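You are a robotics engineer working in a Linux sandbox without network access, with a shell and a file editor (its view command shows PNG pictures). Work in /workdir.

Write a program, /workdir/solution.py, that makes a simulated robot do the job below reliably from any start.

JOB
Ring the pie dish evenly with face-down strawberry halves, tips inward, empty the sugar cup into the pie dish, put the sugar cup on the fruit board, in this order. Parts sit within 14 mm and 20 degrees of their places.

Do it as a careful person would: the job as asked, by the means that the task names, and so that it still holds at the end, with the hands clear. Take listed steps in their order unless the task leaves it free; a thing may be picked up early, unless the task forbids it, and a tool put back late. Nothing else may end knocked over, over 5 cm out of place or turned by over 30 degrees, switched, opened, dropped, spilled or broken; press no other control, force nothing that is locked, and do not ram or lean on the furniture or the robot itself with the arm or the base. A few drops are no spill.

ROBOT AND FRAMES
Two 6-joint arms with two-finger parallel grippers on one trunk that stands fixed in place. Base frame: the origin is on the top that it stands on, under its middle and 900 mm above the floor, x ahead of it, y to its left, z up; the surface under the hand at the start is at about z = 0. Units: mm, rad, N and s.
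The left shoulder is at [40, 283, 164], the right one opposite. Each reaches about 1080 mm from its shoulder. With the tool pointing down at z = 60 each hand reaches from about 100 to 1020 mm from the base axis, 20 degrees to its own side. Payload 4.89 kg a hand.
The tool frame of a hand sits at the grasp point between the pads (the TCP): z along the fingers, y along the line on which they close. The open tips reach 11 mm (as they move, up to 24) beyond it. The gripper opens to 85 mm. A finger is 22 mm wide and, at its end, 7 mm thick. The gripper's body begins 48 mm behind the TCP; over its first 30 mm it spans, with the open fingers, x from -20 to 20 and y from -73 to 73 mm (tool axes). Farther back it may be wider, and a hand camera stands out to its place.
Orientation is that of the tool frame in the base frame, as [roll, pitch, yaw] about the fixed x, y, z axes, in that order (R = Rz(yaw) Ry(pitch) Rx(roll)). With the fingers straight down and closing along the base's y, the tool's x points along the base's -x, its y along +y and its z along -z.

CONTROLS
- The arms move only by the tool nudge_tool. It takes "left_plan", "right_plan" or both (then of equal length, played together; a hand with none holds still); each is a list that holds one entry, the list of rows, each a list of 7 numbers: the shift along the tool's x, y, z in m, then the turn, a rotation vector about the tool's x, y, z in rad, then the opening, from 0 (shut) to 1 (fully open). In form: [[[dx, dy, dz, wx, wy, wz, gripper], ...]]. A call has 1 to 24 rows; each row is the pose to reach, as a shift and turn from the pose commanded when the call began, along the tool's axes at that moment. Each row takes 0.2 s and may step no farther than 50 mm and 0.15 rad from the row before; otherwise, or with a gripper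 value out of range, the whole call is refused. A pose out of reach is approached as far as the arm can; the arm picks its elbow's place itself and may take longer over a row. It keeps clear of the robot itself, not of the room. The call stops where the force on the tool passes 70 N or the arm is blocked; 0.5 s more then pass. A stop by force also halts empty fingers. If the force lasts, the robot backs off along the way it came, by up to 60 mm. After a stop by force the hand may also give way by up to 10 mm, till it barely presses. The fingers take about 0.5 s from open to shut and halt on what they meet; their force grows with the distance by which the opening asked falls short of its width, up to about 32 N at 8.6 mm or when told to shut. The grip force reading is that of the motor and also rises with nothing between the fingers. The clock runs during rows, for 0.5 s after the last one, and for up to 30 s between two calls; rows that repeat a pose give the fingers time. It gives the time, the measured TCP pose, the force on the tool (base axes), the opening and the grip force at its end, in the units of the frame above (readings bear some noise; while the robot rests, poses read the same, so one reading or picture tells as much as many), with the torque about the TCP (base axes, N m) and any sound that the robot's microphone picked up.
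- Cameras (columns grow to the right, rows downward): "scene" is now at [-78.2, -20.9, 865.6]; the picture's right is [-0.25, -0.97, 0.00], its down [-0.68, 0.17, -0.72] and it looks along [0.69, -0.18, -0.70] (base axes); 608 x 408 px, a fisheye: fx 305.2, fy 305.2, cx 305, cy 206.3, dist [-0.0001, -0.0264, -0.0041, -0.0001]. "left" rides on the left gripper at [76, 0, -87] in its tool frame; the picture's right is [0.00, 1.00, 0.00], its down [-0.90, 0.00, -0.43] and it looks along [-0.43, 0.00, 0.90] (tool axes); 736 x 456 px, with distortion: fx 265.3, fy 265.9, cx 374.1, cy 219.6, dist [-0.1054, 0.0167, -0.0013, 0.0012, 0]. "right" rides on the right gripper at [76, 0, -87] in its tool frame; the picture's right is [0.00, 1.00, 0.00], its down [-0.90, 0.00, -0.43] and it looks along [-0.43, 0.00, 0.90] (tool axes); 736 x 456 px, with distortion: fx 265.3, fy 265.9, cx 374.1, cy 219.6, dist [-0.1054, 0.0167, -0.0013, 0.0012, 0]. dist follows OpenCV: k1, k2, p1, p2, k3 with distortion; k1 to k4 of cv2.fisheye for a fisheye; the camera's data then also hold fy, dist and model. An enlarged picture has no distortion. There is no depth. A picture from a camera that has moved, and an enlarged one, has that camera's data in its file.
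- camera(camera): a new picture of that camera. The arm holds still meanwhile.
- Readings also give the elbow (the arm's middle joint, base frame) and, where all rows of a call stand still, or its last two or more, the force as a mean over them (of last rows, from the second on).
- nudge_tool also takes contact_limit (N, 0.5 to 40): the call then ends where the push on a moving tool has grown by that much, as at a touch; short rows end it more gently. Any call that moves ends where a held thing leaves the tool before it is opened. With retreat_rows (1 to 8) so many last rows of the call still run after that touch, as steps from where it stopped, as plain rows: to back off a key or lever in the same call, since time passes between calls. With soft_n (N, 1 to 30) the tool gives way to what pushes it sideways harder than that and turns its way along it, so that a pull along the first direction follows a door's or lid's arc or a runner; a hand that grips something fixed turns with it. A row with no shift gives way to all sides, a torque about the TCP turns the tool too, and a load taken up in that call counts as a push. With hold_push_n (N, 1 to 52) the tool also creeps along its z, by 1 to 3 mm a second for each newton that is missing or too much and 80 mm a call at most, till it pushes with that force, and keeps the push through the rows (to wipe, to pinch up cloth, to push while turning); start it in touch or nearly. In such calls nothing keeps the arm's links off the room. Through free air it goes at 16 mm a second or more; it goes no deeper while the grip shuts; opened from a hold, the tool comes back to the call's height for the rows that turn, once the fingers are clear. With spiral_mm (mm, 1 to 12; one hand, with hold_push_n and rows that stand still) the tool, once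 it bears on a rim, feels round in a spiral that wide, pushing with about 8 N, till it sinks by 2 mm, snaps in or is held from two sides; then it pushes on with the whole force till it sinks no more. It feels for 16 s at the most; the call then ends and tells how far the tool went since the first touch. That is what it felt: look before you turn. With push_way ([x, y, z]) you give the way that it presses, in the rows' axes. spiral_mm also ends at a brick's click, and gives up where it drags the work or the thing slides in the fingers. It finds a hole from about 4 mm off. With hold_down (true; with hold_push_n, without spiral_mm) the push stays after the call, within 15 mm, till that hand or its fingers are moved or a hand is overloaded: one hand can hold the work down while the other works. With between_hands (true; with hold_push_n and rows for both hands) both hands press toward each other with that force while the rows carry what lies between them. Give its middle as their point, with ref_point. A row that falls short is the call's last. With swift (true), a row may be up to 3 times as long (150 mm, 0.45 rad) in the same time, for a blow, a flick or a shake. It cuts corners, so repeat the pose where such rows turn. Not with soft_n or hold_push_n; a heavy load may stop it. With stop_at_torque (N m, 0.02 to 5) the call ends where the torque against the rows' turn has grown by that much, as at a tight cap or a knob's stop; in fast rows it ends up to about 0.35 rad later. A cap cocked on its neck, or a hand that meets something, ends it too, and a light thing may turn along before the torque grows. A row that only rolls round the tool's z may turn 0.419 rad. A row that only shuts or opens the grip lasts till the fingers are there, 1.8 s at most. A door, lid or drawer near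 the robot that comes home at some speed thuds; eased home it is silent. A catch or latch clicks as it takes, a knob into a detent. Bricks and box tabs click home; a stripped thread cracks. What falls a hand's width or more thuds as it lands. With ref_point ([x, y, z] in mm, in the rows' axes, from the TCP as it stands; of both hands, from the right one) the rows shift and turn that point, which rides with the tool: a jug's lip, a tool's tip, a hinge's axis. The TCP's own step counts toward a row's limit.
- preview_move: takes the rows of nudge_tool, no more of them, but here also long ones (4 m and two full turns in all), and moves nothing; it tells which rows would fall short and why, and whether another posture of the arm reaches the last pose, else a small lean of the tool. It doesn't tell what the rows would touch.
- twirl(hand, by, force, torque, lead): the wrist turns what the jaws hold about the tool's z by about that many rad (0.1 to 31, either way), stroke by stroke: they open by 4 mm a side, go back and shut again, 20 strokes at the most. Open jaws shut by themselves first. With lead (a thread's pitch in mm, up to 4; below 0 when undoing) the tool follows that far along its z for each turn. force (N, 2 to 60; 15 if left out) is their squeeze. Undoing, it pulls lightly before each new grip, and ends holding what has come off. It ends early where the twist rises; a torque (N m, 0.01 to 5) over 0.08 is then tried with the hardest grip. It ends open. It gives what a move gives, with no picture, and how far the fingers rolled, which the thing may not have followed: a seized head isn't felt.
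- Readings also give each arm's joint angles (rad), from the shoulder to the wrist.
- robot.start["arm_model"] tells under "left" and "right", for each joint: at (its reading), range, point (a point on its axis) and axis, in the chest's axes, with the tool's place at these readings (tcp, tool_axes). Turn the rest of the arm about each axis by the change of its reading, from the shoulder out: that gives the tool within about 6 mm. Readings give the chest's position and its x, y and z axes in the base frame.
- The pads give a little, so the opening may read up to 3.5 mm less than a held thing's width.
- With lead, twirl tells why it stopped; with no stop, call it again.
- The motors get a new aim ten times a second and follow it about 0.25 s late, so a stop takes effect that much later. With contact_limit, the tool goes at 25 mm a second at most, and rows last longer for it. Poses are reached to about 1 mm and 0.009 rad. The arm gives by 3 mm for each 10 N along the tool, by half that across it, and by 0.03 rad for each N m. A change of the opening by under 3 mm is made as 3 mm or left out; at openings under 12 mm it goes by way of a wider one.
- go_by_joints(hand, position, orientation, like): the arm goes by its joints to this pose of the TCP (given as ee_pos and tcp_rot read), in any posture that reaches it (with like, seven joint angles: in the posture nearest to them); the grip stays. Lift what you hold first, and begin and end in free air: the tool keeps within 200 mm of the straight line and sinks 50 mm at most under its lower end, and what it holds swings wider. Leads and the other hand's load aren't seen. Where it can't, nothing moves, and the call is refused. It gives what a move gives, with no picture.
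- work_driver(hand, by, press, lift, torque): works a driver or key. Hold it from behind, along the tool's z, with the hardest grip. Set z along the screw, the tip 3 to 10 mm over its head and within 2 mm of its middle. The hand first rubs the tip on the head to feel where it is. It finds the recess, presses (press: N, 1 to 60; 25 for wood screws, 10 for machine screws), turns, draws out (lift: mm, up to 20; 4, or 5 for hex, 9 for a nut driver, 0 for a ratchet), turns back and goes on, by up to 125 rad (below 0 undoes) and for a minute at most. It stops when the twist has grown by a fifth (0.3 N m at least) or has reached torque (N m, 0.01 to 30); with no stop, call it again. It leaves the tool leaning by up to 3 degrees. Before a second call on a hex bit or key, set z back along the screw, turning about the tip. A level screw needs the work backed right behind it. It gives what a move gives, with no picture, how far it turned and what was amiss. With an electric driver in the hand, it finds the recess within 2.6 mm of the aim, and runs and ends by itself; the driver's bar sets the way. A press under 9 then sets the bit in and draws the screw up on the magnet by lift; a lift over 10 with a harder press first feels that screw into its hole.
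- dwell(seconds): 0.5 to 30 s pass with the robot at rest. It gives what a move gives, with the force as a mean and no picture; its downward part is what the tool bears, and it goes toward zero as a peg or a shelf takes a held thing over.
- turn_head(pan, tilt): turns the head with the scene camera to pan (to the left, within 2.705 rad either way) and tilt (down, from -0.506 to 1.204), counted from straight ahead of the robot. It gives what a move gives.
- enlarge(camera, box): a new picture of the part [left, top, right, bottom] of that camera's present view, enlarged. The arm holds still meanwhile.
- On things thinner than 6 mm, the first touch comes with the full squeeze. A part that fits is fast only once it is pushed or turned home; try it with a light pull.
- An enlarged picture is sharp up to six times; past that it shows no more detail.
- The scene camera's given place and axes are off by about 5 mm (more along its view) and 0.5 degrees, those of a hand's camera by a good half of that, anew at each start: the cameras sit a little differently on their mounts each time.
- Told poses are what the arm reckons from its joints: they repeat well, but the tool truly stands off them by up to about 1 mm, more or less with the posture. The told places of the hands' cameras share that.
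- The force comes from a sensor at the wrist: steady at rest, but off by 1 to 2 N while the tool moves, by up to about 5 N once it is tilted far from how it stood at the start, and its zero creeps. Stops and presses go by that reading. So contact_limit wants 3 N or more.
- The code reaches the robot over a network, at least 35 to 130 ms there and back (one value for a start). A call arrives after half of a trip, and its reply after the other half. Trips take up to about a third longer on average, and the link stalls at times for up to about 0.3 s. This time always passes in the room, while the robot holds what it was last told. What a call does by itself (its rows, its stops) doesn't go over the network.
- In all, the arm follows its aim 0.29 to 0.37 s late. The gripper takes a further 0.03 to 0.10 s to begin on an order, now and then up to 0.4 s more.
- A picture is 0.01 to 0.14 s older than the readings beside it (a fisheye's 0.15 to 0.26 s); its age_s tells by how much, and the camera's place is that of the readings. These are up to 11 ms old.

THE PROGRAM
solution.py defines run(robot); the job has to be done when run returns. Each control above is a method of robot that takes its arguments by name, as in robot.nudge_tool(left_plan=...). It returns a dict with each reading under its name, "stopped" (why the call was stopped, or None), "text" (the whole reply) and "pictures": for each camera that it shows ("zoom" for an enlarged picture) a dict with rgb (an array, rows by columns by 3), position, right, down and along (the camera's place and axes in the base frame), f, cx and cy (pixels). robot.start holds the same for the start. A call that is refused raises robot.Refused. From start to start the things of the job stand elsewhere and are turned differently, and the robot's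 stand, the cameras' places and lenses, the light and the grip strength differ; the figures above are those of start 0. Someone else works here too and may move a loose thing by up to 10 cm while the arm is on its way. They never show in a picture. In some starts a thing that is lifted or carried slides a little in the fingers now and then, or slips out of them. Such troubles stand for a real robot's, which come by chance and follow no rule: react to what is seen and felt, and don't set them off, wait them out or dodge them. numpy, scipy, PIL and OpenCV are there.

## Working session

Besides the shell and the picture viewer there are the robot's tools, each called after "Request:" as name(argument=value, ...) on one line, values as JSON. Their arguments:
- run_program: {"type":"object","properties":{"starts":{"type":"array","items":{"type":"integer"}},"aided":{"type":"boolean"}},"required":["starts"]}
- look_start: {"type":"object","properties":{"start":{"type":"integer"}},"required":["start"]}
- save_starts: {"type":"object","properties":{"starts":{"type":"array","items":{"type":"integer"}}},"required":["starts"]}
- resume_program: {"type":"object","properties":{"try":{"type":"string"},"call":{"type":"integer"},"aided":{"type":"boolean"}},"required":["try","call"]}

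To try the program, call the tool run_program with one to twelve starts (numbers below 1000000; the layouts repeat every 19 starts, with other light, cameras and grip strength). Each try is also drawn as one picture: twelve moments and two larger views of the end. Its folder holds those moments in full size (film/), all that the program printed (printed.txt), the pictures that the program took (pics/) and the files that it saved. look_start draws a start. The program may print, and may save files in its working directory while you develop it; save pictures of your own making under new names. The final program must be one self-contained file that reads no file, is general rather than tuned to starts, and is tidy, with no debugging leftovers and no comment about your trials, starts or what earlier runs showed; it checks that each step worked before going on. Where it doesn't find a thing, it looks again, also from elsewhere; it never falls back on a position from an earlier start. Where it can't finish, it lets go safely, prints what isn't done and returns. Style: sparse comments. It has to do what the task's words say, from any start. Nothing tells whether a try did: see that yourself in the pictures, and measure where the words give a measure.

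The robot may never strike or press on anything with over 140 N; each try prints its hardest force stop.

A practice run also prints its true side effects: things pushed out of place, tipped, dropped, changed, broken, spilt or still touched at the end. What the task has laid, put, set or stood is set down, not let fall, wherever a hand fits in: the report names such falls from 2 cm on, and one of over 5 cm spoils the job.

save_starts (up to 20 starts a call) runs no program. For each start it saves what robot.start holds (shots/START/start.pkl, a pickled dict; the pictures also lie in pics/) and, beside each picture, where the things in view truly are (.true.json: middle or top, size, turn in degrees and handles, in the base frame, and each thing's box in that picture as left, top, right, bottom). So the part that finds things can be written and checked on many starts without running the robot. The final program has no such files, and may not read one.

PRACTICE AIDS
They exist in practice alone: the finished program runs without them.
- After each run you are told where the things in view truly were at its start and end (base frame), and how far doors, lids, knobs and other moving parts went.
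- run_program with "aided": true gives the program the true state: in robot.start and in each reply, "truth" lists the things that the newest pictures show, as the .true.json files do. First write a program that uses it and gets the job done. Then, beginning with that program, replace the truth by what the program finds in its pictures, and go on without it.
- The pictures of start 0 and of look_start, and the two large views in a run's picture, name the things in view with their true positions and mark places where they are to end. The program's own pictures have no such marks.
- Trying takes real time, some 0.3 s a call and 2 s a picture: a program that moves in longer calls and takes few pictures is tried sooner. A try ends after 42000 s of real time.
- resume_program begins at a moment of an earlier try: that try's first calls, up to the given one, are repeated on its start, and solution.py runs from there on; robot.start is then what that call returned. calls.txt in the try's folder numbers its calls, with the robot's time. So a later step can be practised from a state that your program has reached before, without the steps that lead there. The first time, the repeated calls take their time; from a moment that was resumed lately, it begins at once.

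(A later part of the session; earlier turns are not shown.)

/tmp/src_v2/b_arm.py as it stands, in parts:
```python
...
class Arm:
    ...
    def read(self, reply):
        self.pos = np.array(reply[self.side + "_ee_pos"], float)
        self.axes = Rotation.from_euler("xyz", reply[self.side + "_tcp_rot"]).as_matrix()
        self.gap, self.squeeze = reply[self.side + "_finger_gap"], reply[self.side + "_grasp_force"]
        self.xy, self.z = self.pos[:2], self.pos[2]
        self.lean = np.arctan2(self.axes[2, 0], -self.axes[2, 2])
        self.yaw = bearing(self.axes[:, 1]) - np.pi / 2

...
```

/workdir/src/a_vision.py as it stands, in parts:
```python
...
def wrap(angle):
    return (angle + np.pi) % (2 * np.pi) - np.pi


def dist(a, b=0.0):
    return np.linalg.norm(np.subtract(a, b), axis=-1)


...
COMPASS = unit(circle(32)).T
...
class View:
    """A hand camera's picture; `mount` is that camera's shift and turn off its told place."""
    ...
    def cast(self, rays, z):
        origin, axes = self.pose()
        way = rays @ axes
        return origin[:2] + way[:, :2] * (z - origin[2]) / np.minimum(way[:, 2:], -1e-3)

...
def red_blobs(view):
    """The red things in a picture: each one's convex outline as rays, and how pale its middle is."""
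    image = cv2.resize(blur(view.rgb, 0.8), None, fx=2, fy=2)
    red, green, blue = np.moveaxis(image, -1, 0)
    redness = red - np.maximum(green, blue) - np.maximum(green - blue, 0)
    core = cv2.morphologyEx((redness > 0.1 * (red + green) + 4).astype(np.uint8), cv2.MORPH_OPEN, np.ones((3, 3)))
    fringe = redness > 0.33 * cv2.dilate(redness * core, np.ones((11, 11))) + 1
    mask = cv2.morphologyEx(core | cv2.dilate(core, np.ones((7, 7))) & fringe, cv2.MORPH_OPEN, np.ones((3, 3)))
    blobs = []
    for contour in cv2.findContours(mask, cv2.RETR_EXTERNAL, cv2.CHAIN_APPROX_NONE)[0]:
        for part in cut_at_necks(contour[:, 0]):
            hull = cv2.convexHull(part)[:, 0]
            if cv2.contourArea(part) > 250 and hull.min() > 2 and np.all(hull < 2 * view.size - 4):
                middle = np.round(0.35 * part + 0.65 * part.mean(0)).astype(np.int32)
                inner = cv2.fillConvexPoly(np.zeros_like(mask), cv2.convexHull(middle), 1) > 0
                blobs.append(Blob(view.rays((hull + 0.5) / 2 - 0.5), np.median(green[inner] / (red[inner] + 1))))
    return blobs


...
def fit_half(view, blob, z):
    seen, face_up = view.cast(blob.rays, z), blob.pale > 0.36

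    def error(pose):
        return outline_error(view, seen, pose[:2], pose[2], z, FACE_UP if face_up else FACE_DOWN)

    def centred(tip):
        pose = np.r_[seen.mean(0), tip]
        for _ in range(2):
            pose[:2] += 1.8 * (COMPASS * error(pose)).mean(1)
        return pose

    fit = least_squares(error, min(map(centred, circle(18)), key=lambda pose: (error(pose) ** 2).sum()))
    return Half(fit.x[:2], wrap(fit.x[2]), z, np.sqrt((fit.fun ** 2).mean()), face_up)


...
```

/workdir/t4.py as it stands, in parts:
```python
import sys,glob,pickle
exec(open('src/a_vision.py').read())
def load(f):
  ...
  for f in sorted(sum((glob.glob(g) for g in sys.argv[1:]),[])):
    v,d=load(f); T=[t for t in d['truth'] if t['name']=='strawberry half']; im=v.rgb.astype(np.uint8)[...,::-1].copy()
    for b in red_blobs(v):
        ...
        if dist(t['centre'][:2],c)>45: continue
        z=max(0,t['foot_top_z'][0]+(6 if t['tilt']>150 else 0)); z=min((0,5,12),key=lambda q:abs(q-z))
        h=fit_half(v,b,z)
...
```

View /tmp/m.png

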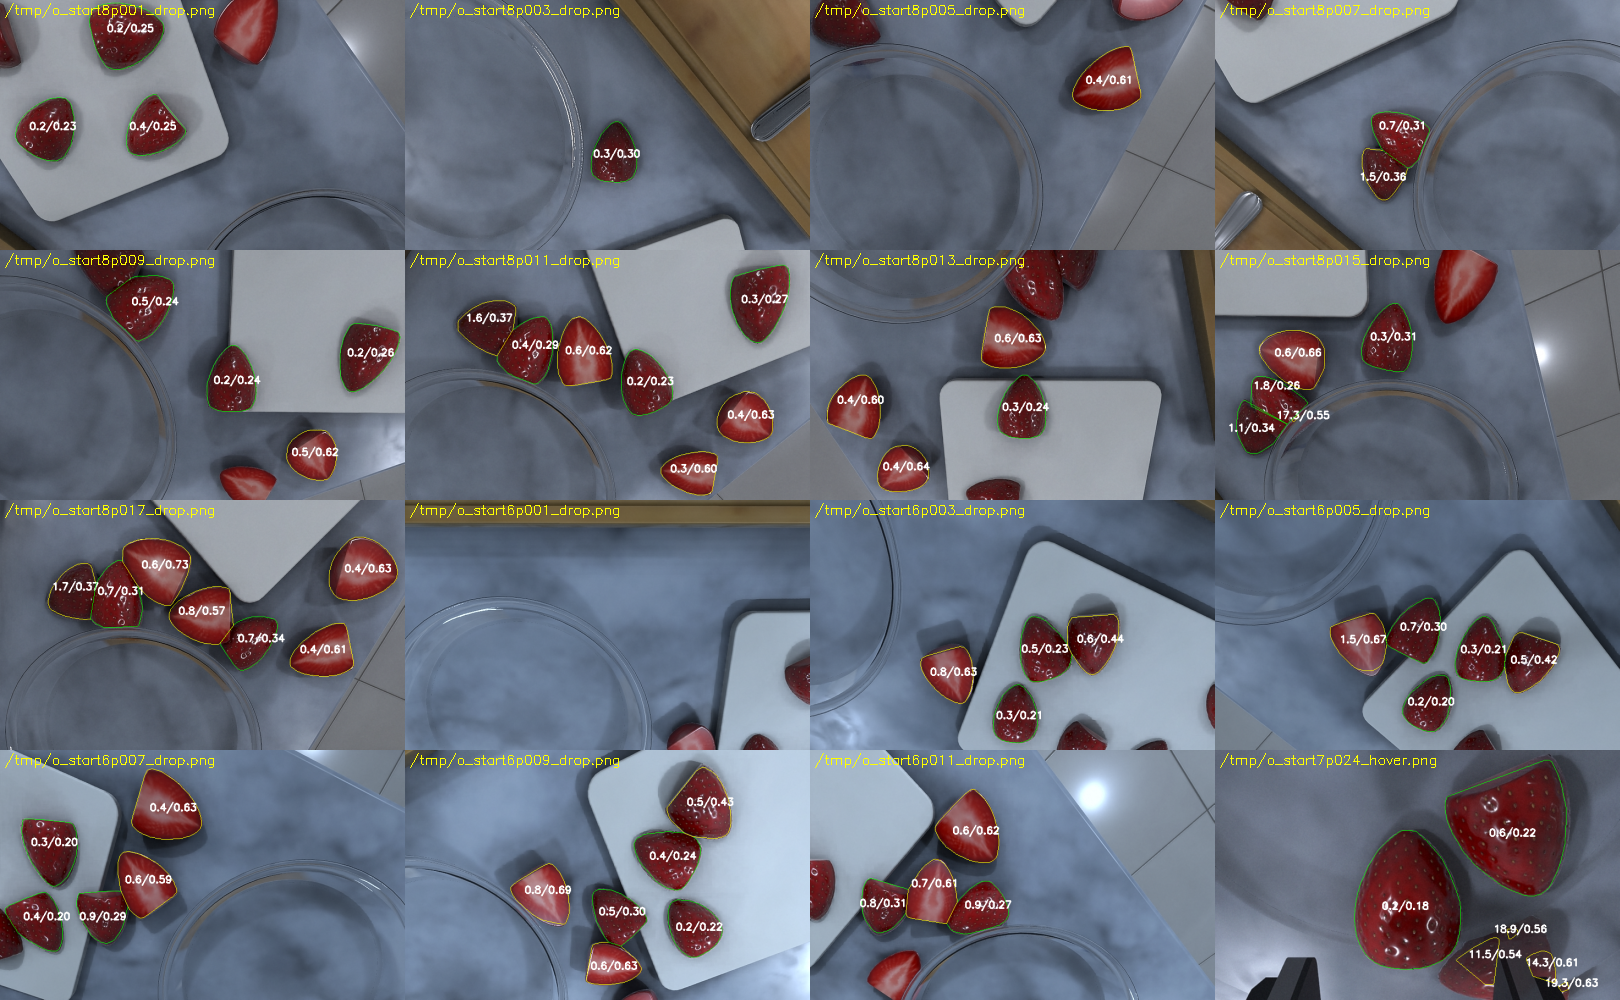

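```bash
cd /workdir && cat > t5.py <<'E'
import sys,glob,pickle
from multiprocessing import Pool
src=open('src/a_vision.py').read()
src=src.replace("np.median(green[inner] / (red[inner] + 1))))","feat(red,green,part,inner,mask)))").replace("blob.pale > 0.36","blob.pale[0]>0.5 and blob.pale[1]>1.15")
exec(src)
def feat(red,green,part,inner,mask):
    f=lambda k: cv2.fillConvexPoly(np.zeros_like(mask),cv2.convexHull(np.round(k*part+(1-k)*part.mean(0)).astype(np.int32)),1)>0
    outer=f(0.9)&~f(0.6); m=np.median
    return (m(green[inner]/(red[inner]+1)), m(red[inner])/m(red[outer]), m(green[inner])/(m(green[outer])+1), np.percentile(green[inner]/(red[inner]+1),20), np.percentile(green[inner],20)/(m(red[outer])))
def load(f):
    d=pickle.load(open(f,'rb')); p=dict(d['pic']); p['rgb']=cv2.imread(f[:-3]+'png')[...,::-1]
    return View(p,np.zeros(6)),d
def one(f):
    cv2.setNumThreads(1)
    v,d=load(f); T=[t for t in d['truth'] or [] if t['name']=='strawberry half']; rows=[]
    for b in red_blobs(v):
        s=v.cast(b.rays,15); c=s.mean(0)
        if not T or not 25<np.ptp(s@COMPASS,axis=0).max()<100: continue
        t=min(T,key=lambda t:dist(t['centre'][:2],c))
        if dist(t['centre'][:2],c)>45: continue
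        z=max(0,t['foot_top_z'][0]+(6 if t['tilt']>150 else 0)); z=min((0,5,12),key=lambda q:abs(q-z))
        if t['foot_top_z'][0]>25: continue
        h=fit_half(v,b,z); tip=np.radians(t['yaw']+90+180*(t['tilt']>150))
        rows.append((t['tilt'],h.misfit,dist(h.xy,t['centre'][:2]),abs(np.degrees(wrap(h.tip-tip))),*b.pale,f))
    return rows
np.set_printoptions(precision=2,suppress=True,linewidth=220)
for g in sys.argv[1:]:
    rows=sum(Pool(8).map(one,sorted(glob.glob(g))),[]); R=np.array([r[:-1] for r in rows],float)
    for name,k in (('down',(R[:,0]<50)&(R[:,1]<2.5)),('up',(R[:,0]>=150)&(R[:,1]<2.5)),('junk',R[:,1]>=2.5)):
        if k.any(): print(g[5:],name,k.sum(),*[f"{n}{np.percentile(R[k,i+1],[0,5,50,95,100] if i>2 else [50,95,100])}" for i,n in enumerate('fit err ang gr rr gg gr20 g20r'.split())])
E
nproc; python3 t5.py 'runs/020_*/p*_drop.pkl' 'runs/020_*/p*_all.pkl' 'runs/01[89]_*/p*_hover.pkl' 'runs/01[89]_*/p*_dish.pkl' 'runs/01[89]_*/p*_board.pkl' 'runs/01[89]_*/p*_survey.pkl'
```

```text
2
020_*/p*_drop.pkl down 92 fit[0.32 1.23 2.03] err[3.04 7.19 9.71] ang[  0.75  11.22 140.76] gr[0.17 0.19 0.25 0.42 0.46] rr[0.91 0.97 1.06 1.16 1.22] gg[0.49 0.57 0.82 1.19 1.26] gr20[0.14 0.16 0.21 0.33 0.36] g20r[0.15 0.17 0.22 0.32 0.35]
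020_*/p*_drop.pkl up 38 fit[0.51 0.85 1.49] err[2.71 4.4  6.95] ang[0.76 2.45 3.89] gr[0.55 0.57 0.62 0.67 0.73] rr[1.19 1.2  1.28 1.31 1.39] gg[1.54 1.88 3.35 4.48 5.89] gr20[0.48 0.51 0.54 0.6  0.67] g20r[0.61 0.63 0.68 0.72 0.9 ]
020_*/p*_drop.pkl junk 1 fit[3.69 3.69 3.69] err[7.27 7.27 7.27] ang[75.71 75.71 75.71] gr[0.31 0.31 0.31 0.31 0.31] rr[1. 1. 1. 1. 1.] gg[0.7 0.7 0.7 0.7 0.7] gr20[0.26 0.26 0.26 0.26 0.26] g20r[0.28 0.28 0.28 0.28 0.28]
020_*/p*_all.pkl down 240 fit[0.37 1.42 1.97] err[ 3.65  8.31 15.  ] ang[  1.01   6.28 143.47] gr[0.21 0.25 0.37 0.6  0.66] rr[0.91 1.01 1.1  1.21 1.29] gg[0.63 0.69 1.05 1.78 1.95] gr20[0.18 0.21 0.31 0.49 0.54] g20r[0.2  0.23 0.33 0.51 0.59]
020_*/p*_all.pkl up 67 fit[0.62 1.14 1.4 ] err[3.39 5.97 7.66] ang[  0.91   5.32 110.57] gr[0.54 0.55 0.59 0.64 0.72] rr[1.2  1.26 1.34 1.48 1.49] gg[1.48 2.   2.99 4.57 5.58] gr20[0.5  0.51 0.55 0.6  0.69] g20r[0.64 0.66 0.73 0.86 0.87]
020_*/p*_all.pkl junk 5 fit[4.78 7.68 7.68] err[11.73 17.55 18.42] ang[ 79.84 138.39 149.05] gr[0.29 0.29 0.4  0.55 0.58] rr[0.93 0.93 1.17 1.47 1.51] gg[0.66 0.66 0.71 2.7  3.14] gr20[0.24 0.25 0.38 0.5  0.53] g20r[0.31 0.31 0.34 0.71 0.8 ]
01[89]_*/p*_hover.pkl down 219 fit[0.39 0.64 1.26] err[3.16 5.2  8.77] ang[ 0.54  1.58 10.44] gr[0.07 0.1  0.18 0.25 0.33] rr[0.74 0.83 1.05 1.22 1.25] gg[0.2  0.24 0.58 0.83 1.32] gr20[0.03 0.04 0.09 0.18 0.24] g20r[0.03 0.04 0.09 0.18 0.24]
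01[89]_*/p*_hover.pkl junk 11 fit[6.61 8.3  8.49] err[ 9.72 15.   15.78] ang[ 74.57 102.25 102.25] gr[0.26 0.27 0.32 0.54 0.54] rr[0.88 0.88 0.9  1.05 1.15] gg[0.57 0.57 0.78 1.08 1.27] gr20[0.05 0.08 0.18 0.51 0.51] g20r[0.04 0.07 0.18 0.45 0.46]
01[89]_*/p*_dish.pkl down 836 fit[0.26 0.47 1.43] err[3.8  5.69 9.05] ang[ 0.57  1.89 12.62] gr[0.16 0.19 0.26 0.36 0.63] rr[0.99 1.02 1.1  1.19 1.26] gg[0.56 0.69 0.89 1.18 1.41] gr20[0.13 0.16 0.21 0.29 0.58] g20r[0.15 0.18 0.23 0.29 0.62]
01[89]_*/p*_board.pkl down 428 fit[0.57 1.83 2.5 ] err[ 4.58 14.92 21.62] ang[  1.21 116.32 173.17] gr[0.22 0.24 0.35 0.59 0.66] rr[0.92 1.01 1.13 1.43 1.58] gg[0.6  0.65 0.92 1.92 2.29] gr20[0.19 0.21 0.29 0.42 0.51] g20r[0.21 0.23 0.31 0.51 0.69]
01[89]_*/p*_board.pkl junk 34 fit[ 4.45  9.65 11.01] err[11.32 26.61 29.59] ang[ 75.52 117.22 124.88] gr[0.29 0.31 0.37 0.66 0.75] rr[0.82 0.92 1.11 1.4  1.51] gg[0.6  0.66 0.95 1.64 1.79] gr20[0.26 0.27 0.35 0.61 0.66] g20r[0.2  0.26 0.4  0.64 0.67]
01[89]_*/p*_survey.pkl down 279 fit[0.34 0.68 1.18] err[ 3.72 10.61 23.26] ang[ 0.79  2.69 10.44] gr[0.19 0.22 0.36 0.58 0.64] rr[0.93 1.   1.08 1.2  1.38] gg[0.56 0.62 0.85 1.65 1.84] gr20[0.16 0.19 0.29 0.47 0.5 ] g20r[0.18 0.2  0.3  0.48 0.59]
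01[89]_*/p*_survey.pkl junk 2 fit[4.47 4.71 4.73] err[14.12 15.96 16.17] ang[64.85 78.03 79.49] gr[0.38 0.39 0.42 0.46 0.46] rr[0.83 0.85 0.98 1.12 1.13] gg[0.59 0.61 0.78 0.96 0.98] gr20[0.35 0.36 0.39 0.43 0.44] g20r[0.29 0.29 0.37 0.45 0.46]
```

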